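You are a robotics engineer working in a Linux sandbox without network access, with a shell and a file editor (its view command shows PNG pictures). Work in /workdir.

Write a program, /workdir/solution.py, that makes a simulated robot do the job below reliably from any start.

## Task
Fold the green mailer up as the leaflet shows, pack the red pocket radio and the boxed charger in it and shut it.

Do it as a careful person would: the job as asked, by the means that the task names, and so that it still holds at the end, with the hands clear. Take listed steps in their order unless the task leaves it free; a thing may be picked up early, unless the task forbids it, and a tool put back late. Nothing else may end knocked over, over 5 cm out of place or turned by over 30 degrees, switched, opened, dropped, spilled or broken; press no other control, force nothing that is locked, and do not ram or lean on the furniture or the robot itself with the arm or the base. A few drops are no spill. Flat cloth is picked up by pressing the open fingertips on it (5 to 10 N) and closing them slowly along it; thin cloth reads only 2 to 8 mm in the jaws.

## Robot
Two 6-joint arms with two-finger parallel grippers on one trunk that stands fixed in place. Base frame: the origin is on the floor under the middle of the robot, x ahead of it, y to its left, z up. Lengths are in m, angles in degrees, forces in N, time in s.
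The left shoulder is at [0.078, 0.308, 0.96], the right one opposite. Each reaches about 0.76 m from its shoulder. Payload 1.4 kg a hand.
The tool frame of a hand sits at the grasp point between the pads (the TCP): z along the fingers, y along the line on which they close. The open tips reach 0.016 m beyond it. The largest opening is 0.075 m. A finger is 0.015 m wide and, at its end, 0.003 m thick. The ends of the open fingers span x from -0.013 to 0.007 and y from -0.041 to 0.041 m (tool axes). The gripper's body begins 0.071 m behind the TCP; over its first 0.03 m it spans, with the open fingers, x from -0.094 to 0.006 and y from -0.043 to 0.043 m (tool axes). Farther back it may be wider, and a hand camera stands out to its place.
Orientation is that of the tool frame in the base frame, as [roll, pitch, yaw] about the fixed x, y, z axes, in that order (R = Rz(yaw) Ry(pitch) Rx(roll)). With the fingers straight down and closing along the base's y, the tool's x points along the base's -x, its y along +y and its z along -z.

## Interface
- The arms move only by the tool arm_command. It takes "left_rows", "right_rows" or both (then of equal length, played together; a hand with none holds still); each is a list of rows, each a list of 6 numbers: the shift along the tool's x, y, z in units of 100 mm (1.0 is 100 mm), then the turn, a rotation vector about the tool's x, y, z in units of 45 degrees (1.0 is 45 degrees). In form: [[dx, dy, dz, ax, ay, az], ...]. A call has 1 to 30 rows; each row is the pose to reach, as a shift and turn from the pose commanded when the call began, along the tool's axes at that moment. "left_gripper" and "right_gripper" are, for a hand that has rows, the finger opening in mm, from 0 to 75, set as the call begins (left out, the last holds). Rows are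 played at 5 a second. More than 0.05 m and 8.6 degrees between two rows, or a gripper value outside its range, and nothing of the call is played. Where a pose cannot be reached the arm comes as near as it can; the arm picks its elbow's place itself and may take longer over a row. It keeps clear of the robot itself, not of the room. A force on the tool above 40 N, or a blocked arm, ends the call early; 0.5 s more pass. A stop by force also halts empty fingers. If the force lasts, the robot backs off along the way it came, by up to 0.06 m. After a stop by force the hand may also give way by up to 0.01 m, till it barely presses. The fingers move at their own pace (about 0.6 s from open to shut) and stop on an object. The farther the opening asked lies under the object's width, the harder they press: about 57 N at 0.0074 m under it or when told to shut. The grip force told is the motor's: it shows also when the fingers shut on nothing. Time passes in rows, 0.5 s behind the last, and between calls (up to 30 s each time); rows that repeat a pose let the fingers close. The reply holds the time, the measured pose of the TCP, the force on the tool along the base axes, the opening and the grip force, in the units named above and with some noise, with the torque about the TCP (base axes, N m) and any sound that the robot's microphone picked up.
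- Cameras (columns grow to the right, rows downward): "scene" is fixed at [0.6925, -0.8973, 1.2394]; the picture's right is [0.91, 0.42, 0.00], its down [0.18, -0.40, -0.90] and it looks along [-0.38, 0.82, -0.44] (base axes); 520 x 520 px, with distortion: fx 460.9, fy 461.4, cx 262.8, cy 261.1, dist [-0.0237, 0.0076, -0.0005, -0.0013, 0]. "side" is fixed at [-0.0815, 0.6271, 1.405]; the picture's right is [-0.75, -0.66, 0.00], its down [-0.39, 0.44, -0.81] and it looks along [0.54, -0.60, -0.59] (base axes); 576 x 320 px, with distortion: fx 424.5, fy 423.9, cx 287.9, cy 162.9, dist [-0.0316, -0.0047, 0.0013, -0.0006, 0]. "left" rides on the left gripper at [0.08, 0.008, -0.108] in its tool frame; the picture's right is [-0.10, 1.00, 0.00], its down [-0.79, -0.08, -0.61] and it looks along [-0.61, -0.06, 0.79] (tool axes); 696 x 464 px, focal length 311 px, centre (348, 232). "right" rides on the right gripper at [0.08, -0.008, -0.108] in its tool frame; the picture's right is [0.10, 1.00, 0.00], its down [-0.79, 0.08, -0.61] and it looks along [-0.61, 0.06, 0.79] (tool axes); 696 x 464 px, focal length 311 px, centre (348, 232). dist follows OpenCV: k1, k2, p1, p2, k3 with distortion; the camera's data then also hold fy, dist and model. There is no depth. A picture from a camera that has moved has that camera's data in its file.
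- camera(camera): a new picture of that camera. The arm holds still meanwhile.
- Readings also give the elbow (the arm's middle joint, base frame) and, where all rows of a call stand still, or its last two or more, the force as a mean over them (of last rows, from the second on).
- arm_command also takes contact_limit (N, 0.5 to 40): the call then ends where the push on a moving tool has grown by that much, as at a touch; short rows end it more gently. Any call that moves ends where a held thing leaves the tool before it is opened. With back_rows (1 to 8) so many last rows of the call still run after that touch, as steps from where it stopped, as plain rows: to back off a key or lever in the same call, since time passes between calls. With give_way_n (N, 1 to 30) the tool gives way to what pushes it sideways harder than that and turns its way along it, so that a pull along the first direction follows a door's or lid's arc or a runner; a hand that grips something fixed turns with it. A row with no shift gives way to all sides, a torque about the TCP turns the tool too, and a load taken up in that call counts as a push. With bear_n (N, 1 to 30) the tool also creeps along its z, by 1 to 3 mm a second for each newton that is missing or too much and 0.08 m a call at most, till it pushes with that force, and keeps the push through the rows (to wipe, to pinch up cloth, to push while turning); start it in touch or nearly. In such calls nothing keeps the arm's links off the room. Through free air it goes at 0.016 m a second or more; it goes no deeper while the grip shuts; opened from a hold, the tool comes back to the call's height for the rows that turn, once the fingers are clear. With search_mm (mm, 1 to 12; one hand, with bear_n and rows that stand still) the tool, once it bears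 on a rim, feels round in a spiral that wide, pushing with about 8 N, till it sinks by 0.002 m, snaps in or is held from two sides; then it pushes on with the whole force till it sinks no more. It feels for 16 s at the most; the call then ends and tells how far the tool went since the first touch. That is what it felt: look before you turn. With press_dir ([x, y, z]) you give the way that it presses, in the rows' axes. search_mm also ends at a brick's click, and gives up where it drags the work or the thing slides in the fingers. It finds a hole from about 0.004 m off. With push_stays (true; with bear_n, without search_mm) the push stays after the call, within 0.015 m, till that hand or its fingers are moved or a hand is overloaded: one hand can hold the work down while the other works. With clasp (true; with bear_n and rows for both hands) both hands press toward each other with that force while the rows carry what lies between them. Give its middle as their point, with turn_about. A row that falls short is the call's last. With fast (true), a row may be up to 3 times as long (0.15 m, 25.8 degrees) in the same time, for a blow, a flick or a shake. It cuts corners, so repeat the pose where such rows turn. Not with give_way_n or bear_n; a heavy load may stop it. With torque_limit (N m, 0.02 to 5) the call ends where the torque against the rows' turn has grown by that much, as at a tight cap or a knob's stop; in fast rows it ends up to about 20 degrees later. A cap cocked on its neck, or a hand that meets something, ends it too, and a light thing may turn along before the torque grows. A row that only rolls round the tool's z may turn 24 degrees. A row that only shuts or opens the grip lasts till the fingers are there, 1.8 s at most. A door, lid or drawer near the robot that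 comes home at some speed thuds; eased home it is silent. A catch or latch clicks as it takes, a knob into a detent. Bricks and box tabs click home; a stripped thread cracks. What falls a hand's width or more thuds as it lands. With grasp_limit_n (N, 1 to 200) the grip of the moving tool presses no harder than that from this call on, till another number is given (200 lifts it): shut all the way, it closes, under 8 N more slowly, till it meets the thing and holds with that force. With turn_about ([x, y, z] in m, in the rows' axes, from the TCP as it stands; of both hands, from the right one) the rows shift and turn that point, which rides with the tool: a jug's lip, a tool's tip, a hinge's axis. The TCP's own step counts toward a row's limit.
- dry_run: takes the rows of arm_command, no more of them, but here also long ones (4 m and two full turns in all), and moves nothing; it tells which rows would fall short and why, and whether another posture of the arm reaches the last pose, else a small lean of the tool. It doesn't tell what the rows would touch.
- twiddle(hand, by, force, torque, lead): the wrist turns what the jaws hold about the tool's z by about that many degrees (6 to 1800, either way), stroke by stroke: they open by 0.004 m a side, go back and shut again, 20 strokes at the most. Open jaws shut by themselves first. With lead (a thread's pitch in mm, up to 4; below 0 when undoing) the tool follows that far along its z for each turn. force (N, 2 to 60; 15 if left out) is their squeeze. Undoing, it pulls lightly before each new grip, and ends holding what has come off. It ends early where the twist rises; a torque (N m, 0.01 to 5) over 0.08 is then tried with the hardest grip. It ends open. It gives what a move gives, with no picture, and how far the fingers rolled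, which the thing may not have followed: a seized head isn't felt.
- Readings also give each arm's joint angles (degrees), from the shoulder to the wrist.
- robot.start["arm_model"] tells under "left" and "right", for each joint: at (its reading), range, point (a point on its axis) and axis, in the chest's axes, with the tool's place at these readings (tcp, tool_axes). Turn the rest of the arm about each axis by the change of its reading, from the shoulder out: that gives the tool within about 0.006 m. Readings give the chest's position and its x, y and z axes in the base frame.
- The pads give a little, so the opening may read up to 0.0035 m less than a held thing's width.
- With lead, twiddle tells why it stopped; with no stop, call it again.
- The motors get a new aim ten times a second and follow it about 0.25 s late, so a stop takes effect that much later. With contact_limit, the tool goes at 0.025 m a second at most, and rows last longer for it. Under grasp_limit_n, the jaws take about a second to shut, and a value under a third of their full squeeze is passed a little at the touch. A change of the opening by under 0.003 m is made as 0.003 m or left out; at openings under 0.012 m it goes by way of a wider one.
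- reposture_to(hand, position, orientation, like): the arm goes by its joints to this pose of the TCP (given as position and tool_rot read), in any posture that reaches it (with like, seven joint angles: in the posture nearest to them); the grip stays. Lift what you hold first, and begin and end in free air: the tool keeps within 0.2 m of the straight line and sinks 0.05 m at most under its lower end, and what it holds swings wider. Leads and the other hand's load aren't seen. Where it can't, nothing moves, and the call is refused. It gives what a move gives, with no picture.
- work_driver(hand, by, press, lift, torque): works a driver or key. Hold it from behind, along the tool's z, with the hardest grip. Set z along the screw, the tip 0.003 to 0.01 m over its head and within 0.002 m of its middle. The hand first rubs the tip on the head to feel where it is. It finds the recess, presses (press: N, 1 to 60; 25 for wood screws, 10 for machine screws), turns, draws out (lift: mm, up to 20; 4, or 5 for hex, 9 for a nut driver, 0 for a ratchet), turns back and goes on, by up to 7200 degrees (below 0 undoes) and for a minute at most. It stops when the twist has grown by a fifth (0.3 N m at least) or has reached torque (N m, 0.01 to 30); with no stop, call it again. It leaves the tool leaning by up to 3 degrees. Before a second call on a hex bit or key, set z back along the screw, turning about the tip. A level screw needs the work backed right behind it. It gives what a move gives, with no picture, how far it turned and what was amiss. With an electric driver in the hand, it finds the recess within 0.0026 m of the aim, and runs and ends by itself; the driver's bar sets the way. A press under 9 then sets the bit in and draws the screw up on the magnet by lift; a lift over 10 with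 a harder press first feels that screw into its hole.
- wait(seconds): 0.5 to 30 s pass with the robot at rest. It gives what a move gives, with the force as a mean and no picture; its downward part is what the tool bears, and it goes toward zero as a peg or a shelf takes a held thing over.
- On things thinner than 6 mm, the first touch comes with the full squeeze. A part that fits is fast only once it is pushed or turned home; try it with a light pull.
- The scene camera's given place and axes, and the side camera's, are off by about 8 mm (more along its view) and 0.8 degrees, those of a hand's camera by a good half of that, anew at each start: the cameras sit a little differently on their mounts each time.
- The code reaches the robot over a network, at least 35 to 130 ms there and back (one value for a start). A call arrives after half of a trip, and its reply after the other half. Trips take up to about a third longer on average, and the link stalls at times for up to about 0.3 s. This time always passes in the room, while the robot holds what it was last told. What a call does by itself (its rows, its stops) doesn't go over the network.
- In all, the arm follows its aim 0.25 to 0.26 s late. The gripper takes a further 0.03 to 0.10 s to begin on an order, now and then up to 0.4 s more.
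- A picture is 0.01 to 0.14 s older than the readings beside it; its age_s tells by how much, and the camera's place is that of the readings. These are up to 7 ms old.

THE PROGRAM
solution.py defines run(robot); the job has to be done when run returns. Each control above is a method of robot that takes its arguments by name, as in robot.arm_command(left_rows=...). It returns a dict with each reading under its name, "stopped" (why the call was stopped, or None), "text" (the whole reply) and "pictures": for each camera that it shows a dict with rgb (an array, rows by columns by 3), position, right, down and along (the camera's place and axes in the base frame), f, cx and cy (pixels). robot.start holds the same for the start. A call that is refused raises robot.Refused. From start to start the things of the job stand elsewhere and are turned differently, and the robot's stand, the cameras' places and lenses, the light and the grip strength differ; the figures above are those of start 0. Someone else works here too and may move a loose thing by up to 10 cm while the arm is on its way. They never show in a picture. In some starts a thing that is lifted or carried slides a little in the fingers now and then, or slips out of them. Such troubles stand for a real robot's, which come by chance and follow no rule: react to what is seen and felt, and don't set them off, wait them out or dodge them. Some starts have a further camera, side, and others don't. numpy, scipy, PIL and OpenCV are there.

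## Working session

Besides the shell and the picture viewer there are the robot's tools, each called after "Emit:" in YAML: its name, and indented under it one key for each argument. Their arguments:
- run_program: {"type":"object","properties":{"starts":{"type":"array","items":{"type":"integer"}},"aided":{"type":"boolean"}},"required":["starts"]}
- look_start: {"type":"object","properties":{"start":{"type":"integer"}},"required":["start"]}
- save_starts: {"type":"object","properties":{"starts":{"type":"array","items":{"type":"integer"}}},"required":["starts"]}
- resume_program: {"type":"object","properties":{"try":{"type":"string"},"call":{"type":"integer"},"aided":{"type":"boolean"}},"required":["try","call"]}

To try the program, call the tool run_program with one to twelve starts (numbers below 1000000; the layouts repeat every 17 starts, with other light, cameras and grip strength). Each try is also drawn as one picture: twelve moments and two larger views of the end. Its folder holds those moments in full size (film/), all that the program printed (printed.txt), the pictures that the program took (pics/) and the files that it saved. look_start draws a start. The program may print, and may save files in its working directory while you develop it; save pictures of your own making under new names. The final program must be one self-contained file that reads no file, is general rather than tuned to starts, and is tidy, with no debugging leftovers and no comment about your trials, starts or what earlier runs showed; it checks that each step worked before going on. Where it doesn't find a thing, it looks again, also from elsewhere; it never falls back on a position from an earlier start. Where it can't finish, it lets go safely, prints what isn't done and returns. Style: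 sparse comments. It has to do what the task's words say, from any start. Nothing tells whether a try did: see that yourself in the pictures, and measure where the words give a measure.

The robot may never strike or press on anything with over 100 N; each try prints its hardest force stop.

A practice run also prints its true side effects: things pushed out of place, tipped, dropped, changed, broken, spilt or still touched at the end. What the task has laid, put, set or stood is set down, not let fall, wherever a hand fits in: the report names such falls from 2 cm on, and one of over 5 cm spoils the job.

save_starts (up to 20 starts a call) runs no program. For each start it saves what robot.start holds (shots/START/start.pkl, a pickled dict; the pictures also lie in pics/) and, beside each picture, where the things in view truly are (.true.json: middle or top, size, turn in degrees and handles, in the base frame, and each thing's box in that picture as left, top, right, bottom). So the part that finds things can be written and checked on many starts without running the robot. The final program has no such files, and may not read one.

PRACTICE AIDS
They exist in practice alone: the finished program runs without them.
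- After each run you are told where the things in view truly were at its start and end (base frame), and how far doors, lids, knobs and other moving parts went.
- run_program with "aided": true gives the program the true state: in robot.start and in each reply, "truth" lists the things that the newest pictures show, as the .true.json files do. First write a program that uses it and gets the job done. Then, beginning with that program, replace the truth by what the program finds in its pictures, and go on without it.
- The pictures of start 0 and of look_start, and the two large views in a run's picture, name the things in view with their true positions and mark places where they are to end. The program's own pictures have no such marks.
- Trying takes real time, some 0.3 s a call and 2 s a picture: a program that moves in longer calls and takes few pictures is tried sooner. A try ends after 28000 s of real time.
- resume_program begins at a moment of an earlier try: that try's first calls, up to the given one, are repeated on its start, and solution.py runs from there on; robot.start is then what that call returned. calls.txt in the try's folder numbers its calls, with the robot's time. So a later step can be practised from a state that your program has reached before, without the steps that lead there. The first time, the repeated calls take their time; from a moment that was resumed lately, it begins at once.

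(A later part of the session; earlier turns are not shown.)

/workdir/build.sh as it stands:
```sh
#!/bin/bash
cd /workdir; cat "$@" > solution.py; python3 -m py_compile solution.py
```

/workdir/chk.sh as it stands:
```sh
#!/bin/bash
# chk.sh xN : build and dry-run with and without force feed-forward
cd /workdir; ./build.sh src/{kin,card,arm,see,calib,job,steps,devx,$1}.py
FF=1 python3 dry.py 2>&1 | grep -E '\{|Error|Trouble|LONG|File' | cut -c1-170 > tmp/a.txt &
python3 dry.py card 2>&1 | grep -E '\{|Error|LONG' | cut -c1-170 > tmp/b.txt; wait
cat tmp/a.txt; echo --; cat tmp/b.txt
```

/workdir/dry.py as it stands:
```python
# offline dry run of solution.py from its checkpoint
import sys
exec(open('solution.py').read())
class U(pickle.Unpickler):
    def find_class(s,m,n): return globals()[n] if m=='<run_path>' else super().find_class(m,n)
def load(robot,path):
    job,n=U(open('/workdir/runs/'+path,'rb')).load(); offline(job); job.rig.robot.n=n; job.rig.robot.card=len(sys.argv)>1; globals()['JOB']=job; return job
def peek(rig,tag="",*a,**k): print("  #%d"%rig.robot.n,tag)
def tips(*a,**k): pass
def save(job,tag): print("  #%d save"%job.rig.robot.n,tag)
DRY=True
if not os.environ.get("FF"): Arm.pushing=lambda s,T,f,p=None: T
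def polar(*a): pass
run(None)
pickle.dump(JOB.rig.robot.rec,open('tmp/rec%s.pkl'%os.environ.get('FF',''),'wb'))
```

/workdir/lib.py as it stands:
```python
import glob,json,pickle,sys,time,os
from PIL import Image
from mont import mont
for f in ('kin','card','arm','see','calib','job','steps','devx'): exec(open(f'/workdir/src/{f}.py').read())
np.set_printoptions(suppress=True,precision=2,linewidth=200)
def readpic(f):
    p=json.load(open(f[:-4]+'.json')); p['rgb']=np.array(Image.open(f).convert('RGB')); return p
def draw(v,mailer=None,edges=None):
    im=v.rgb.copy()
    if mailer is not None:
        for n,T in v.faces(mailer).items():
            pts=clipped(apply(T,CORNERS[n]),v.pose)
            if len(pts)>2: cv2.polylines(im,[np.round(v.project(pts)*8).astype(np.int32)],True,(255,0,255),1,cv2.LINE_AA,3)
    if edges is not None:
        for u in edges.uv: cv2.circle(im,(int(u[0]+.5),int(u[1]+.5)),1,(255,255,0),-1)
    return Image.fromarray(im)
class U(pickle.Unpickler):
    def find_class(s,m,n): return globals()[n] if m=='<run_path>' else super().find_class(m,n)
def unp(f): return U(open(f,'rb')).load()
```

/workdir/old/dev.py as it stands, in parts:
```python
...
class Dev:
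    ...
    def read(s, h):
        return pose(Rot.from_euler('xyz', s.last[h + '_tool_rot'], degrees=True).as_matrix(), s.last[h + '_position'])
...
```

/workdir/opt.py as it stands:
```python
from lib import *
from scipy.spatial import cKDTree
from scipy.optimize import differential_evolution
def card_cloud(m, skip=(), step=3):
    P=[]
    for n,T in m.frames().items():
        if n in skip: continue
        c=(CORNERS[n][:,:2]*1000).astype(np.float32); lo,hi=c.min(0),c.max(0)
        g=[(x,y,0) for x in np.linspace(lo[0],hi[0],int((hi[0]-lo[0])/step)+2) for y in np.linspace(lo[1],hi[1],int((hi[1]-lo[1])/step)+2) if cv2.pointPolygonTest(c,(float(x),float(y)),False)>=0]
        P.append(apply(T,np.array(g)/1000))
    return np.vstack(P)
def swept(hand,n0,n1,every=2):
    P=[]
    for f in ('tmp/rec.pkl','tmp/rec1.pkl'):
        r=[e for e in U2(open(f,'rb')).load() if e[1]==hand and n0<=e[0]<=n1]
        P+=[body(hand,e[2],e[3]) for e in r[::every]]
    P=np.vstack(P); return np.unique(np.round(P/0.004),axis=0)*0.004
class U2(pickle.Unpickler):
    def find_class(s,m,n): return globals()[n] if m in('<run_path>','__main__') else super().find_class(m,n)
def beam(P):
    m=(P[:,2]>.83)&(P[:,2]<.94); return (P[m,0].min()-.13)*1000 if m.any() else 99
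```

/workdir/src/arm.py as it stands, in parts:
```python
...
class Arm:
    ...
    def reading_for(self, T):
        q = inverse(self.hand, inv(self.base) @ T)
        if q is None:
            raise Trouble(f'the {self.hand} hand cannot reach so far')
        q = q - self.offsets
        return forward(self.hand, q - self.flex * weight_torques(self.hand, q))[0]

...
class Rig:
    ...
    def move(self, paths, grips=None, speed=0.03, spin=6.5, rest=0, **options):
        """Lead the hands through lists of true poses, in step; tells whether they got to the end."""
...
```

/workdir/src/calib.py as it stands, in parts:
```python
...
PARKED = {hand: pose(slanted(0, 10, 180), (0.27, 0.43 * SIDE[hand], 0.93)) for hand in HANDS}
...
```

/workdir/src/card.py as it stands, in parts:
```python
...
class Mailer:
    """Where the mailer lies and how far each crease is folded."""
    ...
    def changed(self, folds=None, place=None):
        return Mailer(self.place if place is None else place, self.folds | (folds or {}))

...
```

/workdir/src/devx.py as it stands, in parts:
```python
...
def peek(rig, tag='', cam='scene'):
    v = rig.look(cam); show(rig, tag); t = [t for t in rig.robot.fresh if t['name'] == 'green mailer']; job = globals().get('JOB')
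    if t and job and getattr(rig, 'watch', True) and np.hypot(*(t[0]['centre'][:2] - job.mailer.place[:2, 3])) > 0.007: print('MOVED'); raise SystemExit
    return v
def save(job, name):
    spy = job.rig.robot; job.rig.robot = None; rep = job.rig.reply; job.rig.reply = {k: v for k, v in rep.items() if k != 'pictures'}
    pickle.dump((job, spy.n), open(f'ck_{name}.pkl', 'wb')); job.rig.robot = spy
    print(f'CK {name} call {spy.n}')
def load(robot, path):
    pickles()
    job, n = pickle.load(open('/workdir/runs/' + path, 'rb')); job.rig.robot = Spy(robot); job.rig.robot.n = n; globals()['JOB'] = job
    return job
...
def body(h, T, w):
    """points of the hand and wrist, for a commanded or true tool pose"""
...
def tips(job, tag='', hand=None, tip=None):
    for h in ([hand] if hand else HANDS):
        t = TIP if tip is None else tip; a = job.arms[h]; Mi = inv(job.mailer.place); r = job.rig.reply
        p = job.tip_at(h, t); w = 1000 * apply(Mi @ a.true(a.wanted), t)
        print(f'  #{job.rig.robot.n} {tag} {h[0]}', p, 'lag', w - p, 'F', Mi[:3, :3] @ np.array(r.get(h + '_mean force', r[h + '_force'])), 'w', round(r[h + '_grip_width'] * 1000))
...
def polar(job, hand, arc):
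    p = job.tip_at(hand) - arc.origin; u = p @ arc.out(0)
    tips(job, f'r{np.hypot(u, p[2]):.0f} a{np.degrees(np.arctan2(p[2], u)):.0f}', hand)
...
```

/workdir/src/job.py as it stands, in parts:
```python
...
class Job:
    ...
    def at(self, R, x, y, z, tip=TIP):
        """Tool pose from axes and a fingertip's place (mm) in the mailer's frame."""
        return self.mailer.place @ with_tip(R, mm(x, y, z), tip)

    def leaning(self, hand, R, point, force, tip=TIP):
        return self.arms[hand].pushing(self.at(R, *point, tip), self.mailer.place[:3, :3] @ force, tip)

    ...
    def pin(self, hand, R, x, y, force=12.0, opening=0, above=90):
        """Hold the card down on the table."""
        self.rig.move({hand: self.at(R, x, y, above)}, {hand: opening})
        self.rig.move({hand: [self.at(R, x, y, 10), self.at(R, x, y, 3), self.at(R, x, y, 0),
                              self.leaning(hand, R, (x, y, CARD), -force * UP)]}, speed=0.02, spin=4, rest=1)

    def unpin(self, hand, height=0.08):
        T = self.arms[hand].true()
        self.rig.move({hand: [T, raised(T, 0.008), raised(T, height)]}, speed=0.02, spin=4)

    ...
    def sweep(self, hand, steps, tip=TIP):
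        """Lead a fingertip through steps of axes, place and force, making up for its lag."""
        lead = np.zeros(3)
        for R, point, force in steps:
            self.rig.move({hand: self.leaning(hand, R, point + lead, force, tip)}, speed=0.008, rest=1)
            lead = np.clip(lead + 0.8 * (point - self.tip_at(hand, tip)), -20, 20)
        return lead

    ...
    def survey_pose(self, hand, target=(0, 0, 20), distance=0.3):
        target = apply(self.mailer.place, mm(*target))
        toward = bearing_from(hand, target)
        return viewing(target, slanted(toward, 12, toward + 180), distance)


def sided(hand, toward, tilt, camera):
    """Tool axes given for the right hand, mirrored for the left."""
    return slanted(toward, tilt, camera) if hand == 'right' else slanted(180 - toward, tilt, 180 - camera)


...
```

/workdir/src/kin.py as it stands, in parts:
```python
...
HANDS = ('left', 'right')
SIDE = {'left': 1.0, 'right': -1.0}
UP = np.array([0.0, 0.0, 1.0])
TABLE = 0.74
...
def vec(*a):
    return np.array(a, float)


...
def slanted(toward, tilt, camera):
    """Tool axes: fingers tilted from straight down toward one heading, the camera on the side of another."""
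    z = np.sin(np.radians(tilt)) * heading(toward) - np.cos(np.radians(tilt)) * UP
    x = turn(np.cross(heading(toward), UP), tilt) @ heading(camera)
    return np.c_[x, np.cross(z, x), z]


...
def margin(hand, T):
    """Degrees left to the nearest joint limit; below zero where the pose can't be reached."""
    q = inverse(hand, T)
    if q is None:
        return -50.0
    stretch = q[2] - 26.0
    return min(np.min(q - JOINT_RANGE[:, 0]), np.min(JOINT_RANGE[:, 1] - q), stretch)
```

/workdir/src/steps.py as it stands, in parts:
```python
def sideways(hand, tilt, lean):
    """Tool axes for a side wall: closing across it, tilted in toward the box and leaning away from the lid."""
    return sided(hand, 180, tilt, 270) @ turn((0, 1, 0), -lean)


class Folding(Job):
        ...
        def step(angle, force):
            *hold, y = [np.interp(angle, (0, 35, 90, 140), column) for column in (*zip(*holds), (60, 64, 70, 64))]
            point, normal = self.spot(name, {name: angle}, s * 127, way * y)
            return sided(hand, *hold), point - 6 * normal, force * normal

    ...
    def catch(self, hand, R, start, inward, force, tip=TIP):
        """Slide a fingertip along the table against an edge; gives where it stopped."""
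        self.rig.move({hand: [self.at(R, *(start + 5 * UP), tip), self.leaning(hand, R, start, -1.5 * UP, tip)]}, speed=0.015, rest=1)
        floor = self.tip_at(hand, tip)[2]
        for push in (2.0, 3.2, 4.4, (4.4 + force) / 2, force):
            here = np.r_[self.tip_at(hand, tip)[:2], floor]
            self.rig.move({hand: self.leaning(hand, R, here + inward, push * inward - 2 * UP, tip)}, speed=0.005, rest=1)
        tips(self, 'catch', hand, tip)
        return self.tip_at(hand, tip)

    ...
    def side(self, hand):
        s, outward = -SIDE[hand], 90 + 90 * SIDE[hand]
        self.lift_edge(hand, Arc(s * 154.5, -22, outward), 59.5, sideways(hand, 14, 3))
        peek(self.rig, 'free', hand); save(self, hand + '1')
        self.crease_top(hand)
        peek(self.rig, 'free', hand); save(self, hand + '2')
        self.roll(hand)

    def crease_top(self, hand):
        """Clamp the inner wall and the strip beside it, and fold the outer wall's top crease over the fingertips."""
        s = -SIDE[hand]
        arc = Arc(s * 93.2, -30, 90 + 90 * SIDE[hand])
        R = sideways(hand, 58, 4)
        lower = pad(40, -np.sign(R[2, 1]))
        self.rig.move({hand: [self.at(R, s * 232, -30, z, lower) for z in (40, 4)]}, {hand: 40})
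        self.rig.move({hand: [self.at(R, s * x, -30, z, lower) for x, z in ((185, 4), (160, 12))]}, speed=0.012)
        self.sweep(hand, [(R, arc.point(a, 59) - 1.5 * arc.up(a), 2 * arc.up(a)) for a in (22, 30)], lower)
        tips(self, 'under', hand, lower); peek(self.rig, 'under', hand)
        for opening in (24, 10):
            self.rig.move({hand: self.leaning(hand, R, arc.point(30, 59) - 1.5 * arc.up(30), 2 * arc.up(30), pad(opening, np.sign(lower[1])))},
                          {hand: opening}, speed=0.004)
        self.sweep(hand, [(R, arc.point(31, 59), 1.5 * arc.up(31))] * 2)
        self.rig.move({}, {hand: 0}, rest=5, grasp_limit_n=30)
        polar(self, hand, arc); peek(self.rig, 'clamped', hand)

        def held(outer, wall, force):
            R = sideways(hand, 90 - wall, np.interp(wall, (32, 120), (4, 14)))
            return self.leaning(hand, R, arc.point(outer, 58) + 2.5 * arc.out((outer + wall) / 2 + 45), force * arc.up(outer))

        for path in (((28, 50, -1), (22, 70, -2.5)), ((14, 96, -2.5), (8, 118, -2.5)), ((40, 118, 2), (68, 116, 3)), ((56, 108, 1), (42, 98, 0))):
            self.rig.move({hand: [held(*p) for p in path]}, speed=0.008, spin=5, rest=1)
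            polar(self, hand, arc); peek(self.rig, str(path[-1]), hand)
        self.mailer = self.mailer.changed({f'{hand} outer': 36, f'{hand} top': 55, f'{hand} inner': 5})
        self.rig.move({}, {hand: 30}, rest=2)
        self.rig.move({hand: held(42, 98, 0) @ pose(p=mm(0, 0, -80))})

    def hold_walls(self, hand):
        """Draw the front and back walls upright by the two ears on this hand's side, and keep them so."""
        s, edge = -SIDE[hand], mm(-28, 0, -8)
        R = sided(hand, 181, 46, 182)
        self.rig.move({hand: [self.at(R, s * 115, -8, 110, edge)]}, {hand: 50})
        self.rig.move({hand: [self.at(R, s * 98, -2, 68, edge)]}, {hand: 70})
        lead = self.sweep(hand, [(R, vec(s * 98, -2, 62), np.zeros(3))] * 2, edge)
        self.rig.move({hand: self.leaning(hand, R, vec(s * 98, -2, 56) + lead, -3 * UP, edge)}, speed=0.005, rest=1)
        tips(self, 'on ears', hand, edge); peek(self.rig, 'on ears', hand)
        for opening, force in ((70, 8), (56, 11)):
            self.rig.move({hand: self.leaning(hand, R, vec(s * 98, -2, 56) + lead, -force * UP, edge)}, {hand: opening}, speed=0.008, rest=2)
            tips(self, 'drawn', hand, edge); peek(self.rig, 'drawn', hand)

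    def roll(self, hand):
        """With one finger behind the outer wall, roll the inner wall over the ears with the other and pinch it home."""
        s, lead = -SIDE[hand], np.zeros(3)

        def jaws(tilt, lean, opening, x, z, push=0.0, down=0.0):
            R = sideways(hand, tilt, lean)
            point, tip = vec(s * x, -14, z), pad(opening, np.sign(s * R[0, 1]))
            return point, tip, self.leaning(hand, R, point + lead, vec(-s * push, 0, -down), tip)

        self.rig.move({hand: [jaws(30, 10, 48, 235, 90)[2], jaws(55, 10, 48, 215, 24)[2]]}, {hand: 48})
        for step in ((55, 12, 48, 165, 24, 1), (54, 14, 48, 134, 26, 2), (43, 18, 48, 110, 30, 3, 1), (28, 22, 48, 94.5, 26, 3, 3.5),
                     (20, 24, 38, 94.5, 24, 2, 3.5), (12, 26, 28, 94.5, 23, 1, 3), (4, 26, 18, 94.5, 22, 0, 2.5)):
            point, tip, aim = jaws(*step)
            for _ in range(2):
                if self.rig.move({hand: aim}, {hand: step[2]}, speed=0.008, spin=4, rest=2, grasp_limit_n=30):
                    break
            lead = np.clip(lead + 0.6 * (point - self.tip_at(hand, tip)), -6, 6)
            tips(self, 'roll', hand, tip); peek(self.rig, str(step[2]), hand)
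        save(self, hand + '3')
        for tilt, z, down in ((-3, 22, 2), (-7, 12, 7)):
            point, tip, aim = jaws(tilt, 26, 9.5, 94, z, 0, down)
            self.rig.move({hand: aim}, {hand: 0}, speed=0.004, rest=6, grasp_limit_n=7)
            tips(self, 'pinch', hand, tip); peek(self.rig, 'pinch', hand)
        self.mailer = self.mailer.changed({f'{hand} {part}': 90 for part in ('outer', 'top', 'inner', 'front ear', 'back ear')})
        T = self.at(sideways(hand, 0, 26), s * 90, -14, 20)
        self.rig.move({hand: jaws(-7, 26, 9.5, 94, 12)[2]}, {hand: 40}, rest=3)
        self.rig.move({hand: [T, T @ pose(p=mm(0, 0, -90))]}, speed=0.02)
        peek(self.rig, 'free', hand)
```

Emit:
resume_program:
  try: "042_start13"
  call: 274
  aided: true

```text
start 13: the program ran to its end; ended at 473 s after 13 calls; force stops 0; side effects: order box left front ear is still touched; order box left back ear is still touched; picture: runs/043_start13/film.png
truly, at the start (base frame, m): green mailer middle [0.395, -0.043, 0.741], turned 150.0 degrees; red pocket radio middle [0.375, -0.462, 0.749], turned -123.0 degrees; green mailer inside top [0.393, -0.046, 0.743], turned 150.0 degrees; boxed charger middle [0.438, 0.331, 0.748], turned -108.0 degrees; green mailer right front ear middle [0.338, 0.082, 0.741], turned to -0.0 degrees (shut 90.0, open 0.0); green mailer right wall top middle [0.261, 0.035, 0.741], turned to -0.0 degrees (shut 90.0, open 0.0); green mailer right outer wall middle [0.289, 0.019, 0.741], turned to -0.0 degrees (shut 90.0, open 0.0); green mailer right inner wall middle [0.234, 0.051, 0.741], turned to -0.0 degrees (shut 90.0, open 0.0); green mailer front wall middle [0.436, 0.026, 0.741], turned to 0.0 degrees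 (shut 90.0, open 0.0); green mailer right back ear middle [0.258, -0.054, 0.741], turned to 0.0 degrees (shut 90.0, open 0.0); green mailer lid middle [0.314, -0.18, 0.741], turned to -0.0 degrees (shut 90.0, open 0.0); green mailer back wall middle [0.354, -0.112, 0.741], turned to -0.0 degrees (shut 90.0, open 0.0); green mailer right lid wing middle [0.225, -0.129, 0.741], turned to 0.0 degrees (shut 90.0, open 0.0); green mailer tuck flap middle [0.276, -0.245, 0.741], turned to -0.0 degrees (shut 90.0, open 0.0); green mailer left lid wing middle [0.403, -0.233, 0.741], turned to 0.0 degrees (shut 90.0, open 0.0); green mailer left back ear middle [0.452, -0.168, 0.741], turned to 0.0 degrees (shut 90.0, open 0.0)
truly, at the end (base frame, m): green mailer middle [0.379, -0.033, 0.741], turned -92.0 degrees; red pocket radio middle [0.375, -0.462, 0.749], turned -123.0 degrees; boxed charger middle [0.438, 0.331, 0.748], turned -108.0 degrees; green mailer left front ear middle [0.353, 0.059, 0.769], turned to 86.5 degrees (shut 90.0, open 0.0); green mailer left back ear middle [0.413, 0.059, 0.77], turned to 80.5 degrees (shut 90.0, open 0.0); green mailer right wall top middle [0.375, -0.124, 0.8], turned to 79.4 degrees (shut 90.0, open 0.0); green mailer right front ear middle [0.346, -0.122, 0.769], turned to 89.4 degrees (shut 90.0, open 0.0); green mailer left lid wing middle [0.441, 0.067, 0.85], turned to 0.1 degrees (shut 90.0, open 0.0); green mailer left outer wall middle [0.384, 0.089, 0.742], turned to 0.8 degrees (shut 90.0, open 0.0); green mailer right inner wall middle [0.376, -0.12, 0.773], turned to 99.7 degrees (shut 90.0, open 0.0); green mailer right outer wall middle [0.375, -0.127, 0.771], turned to 89.6 degrees (shut 90.0, open 0.0);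 green mailer front wall middle [0.327, -0.031, 0.77], turned to 89.7 degrees (shut 90.0, open 0.0); green mailer back wall middle [0.432, -0.036, 0.771], turned to 86.8 degrees (shut 90.0, open 0.0); green mailer lid middle [0.437, -0.036, 0.849], turned to -1.1 degrees (shut 90.0, open 0.0); green mailer left wall top middle [0.385, 0.121, 0.742], turned to 0.0 degrees (shut 90.0, open 0.0); green mailer right back ear middle [0.406, -0.125, 0.77], turned to 89.4 degrees (shut 90.0, open 0.0)
truly, parts that move: green mailer right front ear turns from 90 (shut) to 0 (open) degrees: -0 at the start, -0 to 90 on the way, 89.4 at the end; green mailer right wall top turns from 90 (shut) to 0 (open) degrees: -0 at the start, -0 to 89.5 on the way, 79.4 at the end; green mailer right outer wall turns from 90 (shut) to 0 (open) degrees: -0 at the start, -0 to 90.4 on the way, 89.6 at the end; green mailer right inner wall turns from 90 (shut) to 0 (open) degrees: -0 at the start, -0 to 110.2 on the way, 99.7 at the end; green mailer front wall turns from 90 (shut) to 0 (open) degrees: 0 at the start, 0 to 90 on the way, 89.7 at the end; green mailer right back ear turns from 90 (shut) to 0 (open) degrees: 0 at the start, 0 to 93 on the way, 89.4 at the end; green mailer lid turns from 90 (shut) to 0 (open) degrees: -0 at the start, -1.2 to -0 on the way, -1.1 at the end; green mailer back wall turns from 90 (shut) to 0 (open) degrees: -0 at the start, -0 to 86.8 on the way, 86.8 at the end
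roll 1.2832810963114414 4.502306782612942 [-1.   0.1  0. ] 46.76379570283637
  #275 pinch 15 11.7 r [ 87.9 -11.4  24.4] lag [ 7.1 -2.6 -2.4] F [ 1.2 -1.2  0.8] w 19
  #276 pinch M[0.379, -0.034, 0.742] y-92.0 t0 rfe=89 riw=76 row=89 rwt=89 lfe=86 rbe=89 lbe=80 low=1 fw=90 bw=83
  #277 pinch 30 34.5 r [ 93.6 -10.6  25.7] lag [ 1.4 -3.4 -3.7] F [ 0.6 -0.5  2.6] w 9
  #278 pinch M[0.379, -0.034, 0.741] y-92.0 t0 rfe=90 riw=110 row=90 rwt=70 lfe=86 rbe=90 lbe=81 low=1 fw=90 bw=83
  #279 pinch 6 6.0 r [ 93.2 -10.9  25.5] lag [ 3.2 -5.7 -6.8] F [ 3.2 -1.8  3.4] w 10
  #280 pinch M[0.379, -0.034, 0.741] y-92.0 t0 rfe=90 riw=106 row=90 rwt=74 lfe=86 rbe=90 lbe=81 low=1 fw=90 bw=83
  #281 heard: click
  #281 pinch 6 5.5 r [94.1 -9.8 17.6] lag [  8.8 -19.2 -18.5] F [ 2.4 -1.3  8.8] w 12
  #282 pinch M[0.379, -0.033, 0.741] y-92.0 t0 rfe=90 row=90 riw=101 rwt=80 rbe=90 lfe=86 lbe=81 low=1 fw=90 bw=85
  #283 pinch 10 9.6 r [94.  -9.1 10.3] lag [ 14.4 -30.3 -25.9] F [ 2.4 -0.6 13.2] w 12
  #284 pinch M[0.379, -0.033, 0.741] y-92.0 t0 rfe=90 row=90 riw=100 rwt=80 rbe=90 lfe=86 lbe=80 low=1 fw=90 bw=86
  #287 free M[0.379, -0.033, 0.741] y-92.0 t0 lfe=86 lbe=80 rwt=79 rfe=89 low=1 riw=100 row=90 fw=90 bw=87 li=-1
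CK right4 call 287
```

```bash
cd /workdir
python3 - <<'E'
s=open('src/steps.py').read()
a=s.index("        save(self, hand + '3')")
s=s[:a]+'''        self.rig.move({hand: jaws(-2, 26, 9.5, 95, 22)[2]}, {hand: 0}, speed=0.004, rest=7, grasp_limit_n=35)
        tips(self, 'pinch', hand); peek(self.rig, 'pinch', hand)
        for tilt, z, down in ((-5, 21, 1), (-7, 11, 7)):
            self.rig.move({hand: jaws(tilt, 26, 9.5, 95, z, 0, down)[2]}, {hand: 0}, speed=0.004, rest=4, grasp_limit_n=6)
        peek(self.rig, 'slid', hand)
        self.mailer = self.mailer.changed({f'{hand} {part}': 90 for part in ('outer', 'top', 'inner', 'front ear', 'back ear')})
        self.rig.move({hand: jaws(-7, 26, 9.5, 95, 12)[2]}, {hand: 36}, rest=2)
        self.rig.move({hand: [self.at(sideways(hand, 0, lean), s * 90, -14, z) for lean, z in ((26, 20), (16, 82))]}, speed=0.02)

    def seat(self, hand):
        """Press the rolled wall's top, so that its tab goes fully into the slot."""
        s, R = -SIDE[hand], sideways(hand, 0, 14)
        self.rig.move({}, {hand: 0}, rest=2, grasp_limit_n=200)
        lead = self.sweep(hand, [(R, vec(s * 88.5, -14, 68), np.zeros(3))] * 2)
        self.rig.move({hand: [self.leaning(hand, R, vec(s * 88.5, -14, 62) + lead, -f * UP) for f in (2, 18)]}, speed=0.008, rest=2)
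        tips(self, 'seat', hand); peek(self.rig, 'seat', hand)
        self.unpin(hand, 0.06)
'''
s=s.replace("        self.roll(hand)\n\n    def crease_top","\n    def crease_top")
s=s.replace("vec(s * 98, -2,","vec(s * 98, 1,").replace("s * 98, -2, 68","s * 98, 0, 68")
s=s.replace('''            tips(self, 'roll', hand, tip); peek(self.rig, str(step[2]), hand)
''','')
s=s.replace("((14, 96, -2.5), (8, 118, -2.5)), ((40, 118, 2), (68, 116, 3))","((13, 96, -3), (5, 121, -3.5)), ((40, 118, 2), (68, 116, 3))")
s=s.replace("            polar(self, hand, arc); peek(self.rig, str(path[-1]), hand)","            if path[-1][1] > 120: peek(self.rig, str(path[-1]), hand)")
s=s.replace("        tips(self, 'under', hand, lower); peek(self.rig, 'under', hand)\n","").replace("        tips(self, 'catch', hand, tip)\n","")
s=s.replace("        tips(self, 'on ears', hand, edge); peek(self.rig, 'on ears', hand)\n","").replace("            tips(self, 'drawn', hand, edge); peek(self.rig, 'drawn', hand)","        tips(self, 'drawn', hand, edge); peek(self.rig, 'drawn', hand)")
s=s.replace("rest=5, grasp_limit_n=30)\n        polar","rest=5, grasp_limit_n=40)\n        polar")
s=s.replace("{f'{hand} outer': 36, f'{hand} top': 55, f'{hand} inner': 5}","{f'{hand} outer': 26, f'{hand} top': 50, f'{hand} inner': 5}")
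s=s.replace("        peek(self.rig, 'free', hand); save(self, hand + '1')\n","")
open('src/steps.py','w').write(s)
E
cat > src/x8.py <<'E'
def run(robot):
    job = load(robot, '037_start13/ck_ears.pkl'); rig = job.rig; job.__class__ = Folding
    job.side('right')
    job.unpin('left', 0.11); job.hold_walls('left')
    job.roll('right'); job.seat('right')
    job.unpin('left', 0.05); rig.move({'left': [job.at(slanted(0, 40, 0), -150, -20, 130), PARKED['left']]}); peek(rig, 'right done', 'right'); save(job, 'right')
    job.pin('right', sided('left', 61, 25, 280), 40, -9, 20, above=100)
    job.side('left'); job.roll('left'); job.seat('left'); job.unpin('right', 0.11)
    rig.move({h: job.survey_pose(h, (-SIDE[h] * 60, -20, 20)) for h in HANDS}, {'left': 75, 'right': 75})
    peek(rig, 'done', 'left'); peek(rig, 'done', 'right'); save(job, 'box')
E
./chk.sh x8
```

```text
  #242 {'ljoint': 3}
  #243 {'ljoint': 4}
  #244 {'ljoint': 4}
  #245 {'ljoint': 4}
  #246 {'ljoint': 4}
  #247 {'ljoint': 4}
  #266 {'ljoint': 4}
  #289 {'where': (11, [-84.0, -85.0, -165.0], [-87.0, 83.0, -159.0]), 'hands': 7}
  #290 {'where': (2, [-86.0, -83.0, -179.0], [-99.0, 70.0, -196.0]), 'hands': 3}
--
  #235 {'r:front': 3, 'r:right front ear': -1}
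  #236 {'r:right front ear': 4}
  #238 {'r:right inner': -1}
  #240 {'l:left front ear': 1}
  #242 {'ljoint': 3, 'l:left wing': 1}
  #243 {'ljoint': 4, 'l:left front ear': 2, 'l:left back ear': 2, 'l:left wing': 0}
  #244 {'ljoint': 4, 'l:left wing': 4}
  #245 {'ljoint': 4, 'l:left front ear': 1, 'l:left back ear': 0, 'l:left wing': -1}
  #246 {'ljoint': 4, 'l:left front ear': 1, 'l:left back ear': 0, 'l:left wing': -1}
  #247 {'ljoint': 4, 'l:left front ear': 1, 'l:left back ear': 0}
  #249 {'r:right inner': -1}
  #250 {'r:right inner': -1, 'r:right top': 3}
  #251 {'r:right top': -1, 'r:right inner': -1}
  #252 {'r:right inner': -1}
  #253 {'r:right front ear': 4}
  #254 {'r:right front ear': 2}
  #255 {'r:right front ear': 1}
  #256 {'r:right front ear': 1}
  #257 {'r:right front ear': -1}
  #258 {'r:right front ear': -1}
  #266 {'ljoint': 4, 'l:left front ear': 0, 'l:left back ear': 0, 'l:left wing': 3}
  #289 {'where': (10, [-112.0, -56.0, -199.0], [-76.0, 66.0, -145.0]), 'hands': 4, 'l:front': 3, 'l:left front ear': -1}
  #290 {'where': (6, [-113.0, -55.0, -180.0], [-98.0, 71.0, -176.0]), 'hands': 1}
  #291 {'where': (0, [-92.0, -78.0, -189.0], [-82.0, 59.0, -195.0]), 'hands': 3}
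  #292 {'l:left inner': -1}
  #295 {'l:left inner': -1}
  #296 {'l:left inner': -1, 'l:left top': 3}
  #297 {'l:left top': -1, 'l:left inner': -1}
  #298 {'l:left inner': -1}
  #300 {'l:left front ear': 3}
  #301 {'l:left front ear': 0}
  #302 {'l:left front ear': 1}
  #303 {'l:left front ear': -1, 'where': (0, [-94.0, -77.0, -146.0], [-71.0, 71.0, -172.0]), 'hands': 18}
  #304 {'l:left front ear': -1, 'where': (6, [-89.0, -82.0, -161.0], [-57.0, 58.0, -172.0]), 'hands': 13}
  #305 {'where': (0, [-89.0, -82.0, -161.0], [-57.0, 58.0, -172.0]), 'hands': 12}
```

```bash
cd /workdir && cat > t7.py <<'E'
from opt import *
job=unp('runs/037_start13/ck_ears.pkl')[0]; a=job.arms['right']; M=job.mailer.place
F={'front':85,'back':85,**{f'{h} {w} ear':90 for h in HANDS for w in('front','back')}}
card=cKDTree(card_cloud(Mailer(M,F|{'right outer':90,'right top':90,'right inner':90}),('base',)))
L=cKDTree(swept('left',272,306))
def parts(x):
    R=slanted(*x[2:]); T=job.at(R,x[0],x[1],2.7)
    if margin('right',T)<0: return dict(j=-50)
    C=a.reading_for(job.leaning('right',R,(x[0],x[1],2.7),-20*UP)); B,Bc,Br=body('right',T,0),body('right',C,0),body('right',a.reading_for(T),0)
    return dict(card=card.query(B)[0].min()*1000+6,hands=min(L.query(Bc)[0].min(),L.query(Br)[0].min())*1000-12,table=(B[120:,2].min()-TABLE)*1000-3,beam=beam(Bc)-40,j=margin('right',C))
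r=differential_evolution(lambda x:-min(parts(x).values()),[(15,42),(-35,38),(40,200),(0,55),(200,380)],maxiter=35,popsize=10,seed=1,polish=False)
print(r.x.round(),{k:round(v) for k,v in parts(r.x).items()})
for x in [(40,-9,119,25,260),(40,5,125,30,260),(40,10,130,32,255)]: print(x,{k:round(v) for k,v in parts(x).items()})
E
python3 t7.py
```

```text
[ 34.  24. 184.  38. 268.] {'card': 7, 'hands': 30, 'table': 11, 'beam': 117, 'j': 61}
(40, -9, 119, 25, 260) {'card': 14, 'hands': -11, 'table': 15, 'beam': 27, 'j': 47}
(40, 5, 125, 30, 260) {'card': 8, 'hands': -10, 'table': 13, 'beam': 98, 'j': 45}
(40, 10, 130, 32, 255) {'card': 7, 'hands': -2, 'table': 13, 'beam': 98, 'j': 44}
```

```bash
cd /workdir; ls; wc -l src/*.py
```

```text
__pycache__
build.sh
chk.sh
dry.py
lib.py
mont.py
old
opt.py
pics
runs
shots
solution.py
src
start0
t1.py
t2.py
t3.py
t4.py
t5.py
t6.py
t7.py
t8.py
tmp
  160 src/arm.py
  113 src/calib.py
   80 src/card.py
  160 src/devx.py
  151 src/job.py
  142 src/kin.py
  189 src/see.py
  142 src/steps.py
   20 src/x1.py
   31 src/x2.py
   58 src/x3.py
   29 src/x4.py
   15 src/x5.py
   13 src/x6.py
   11 src/x7.py
   10 src/x8.py
 1324 total
```

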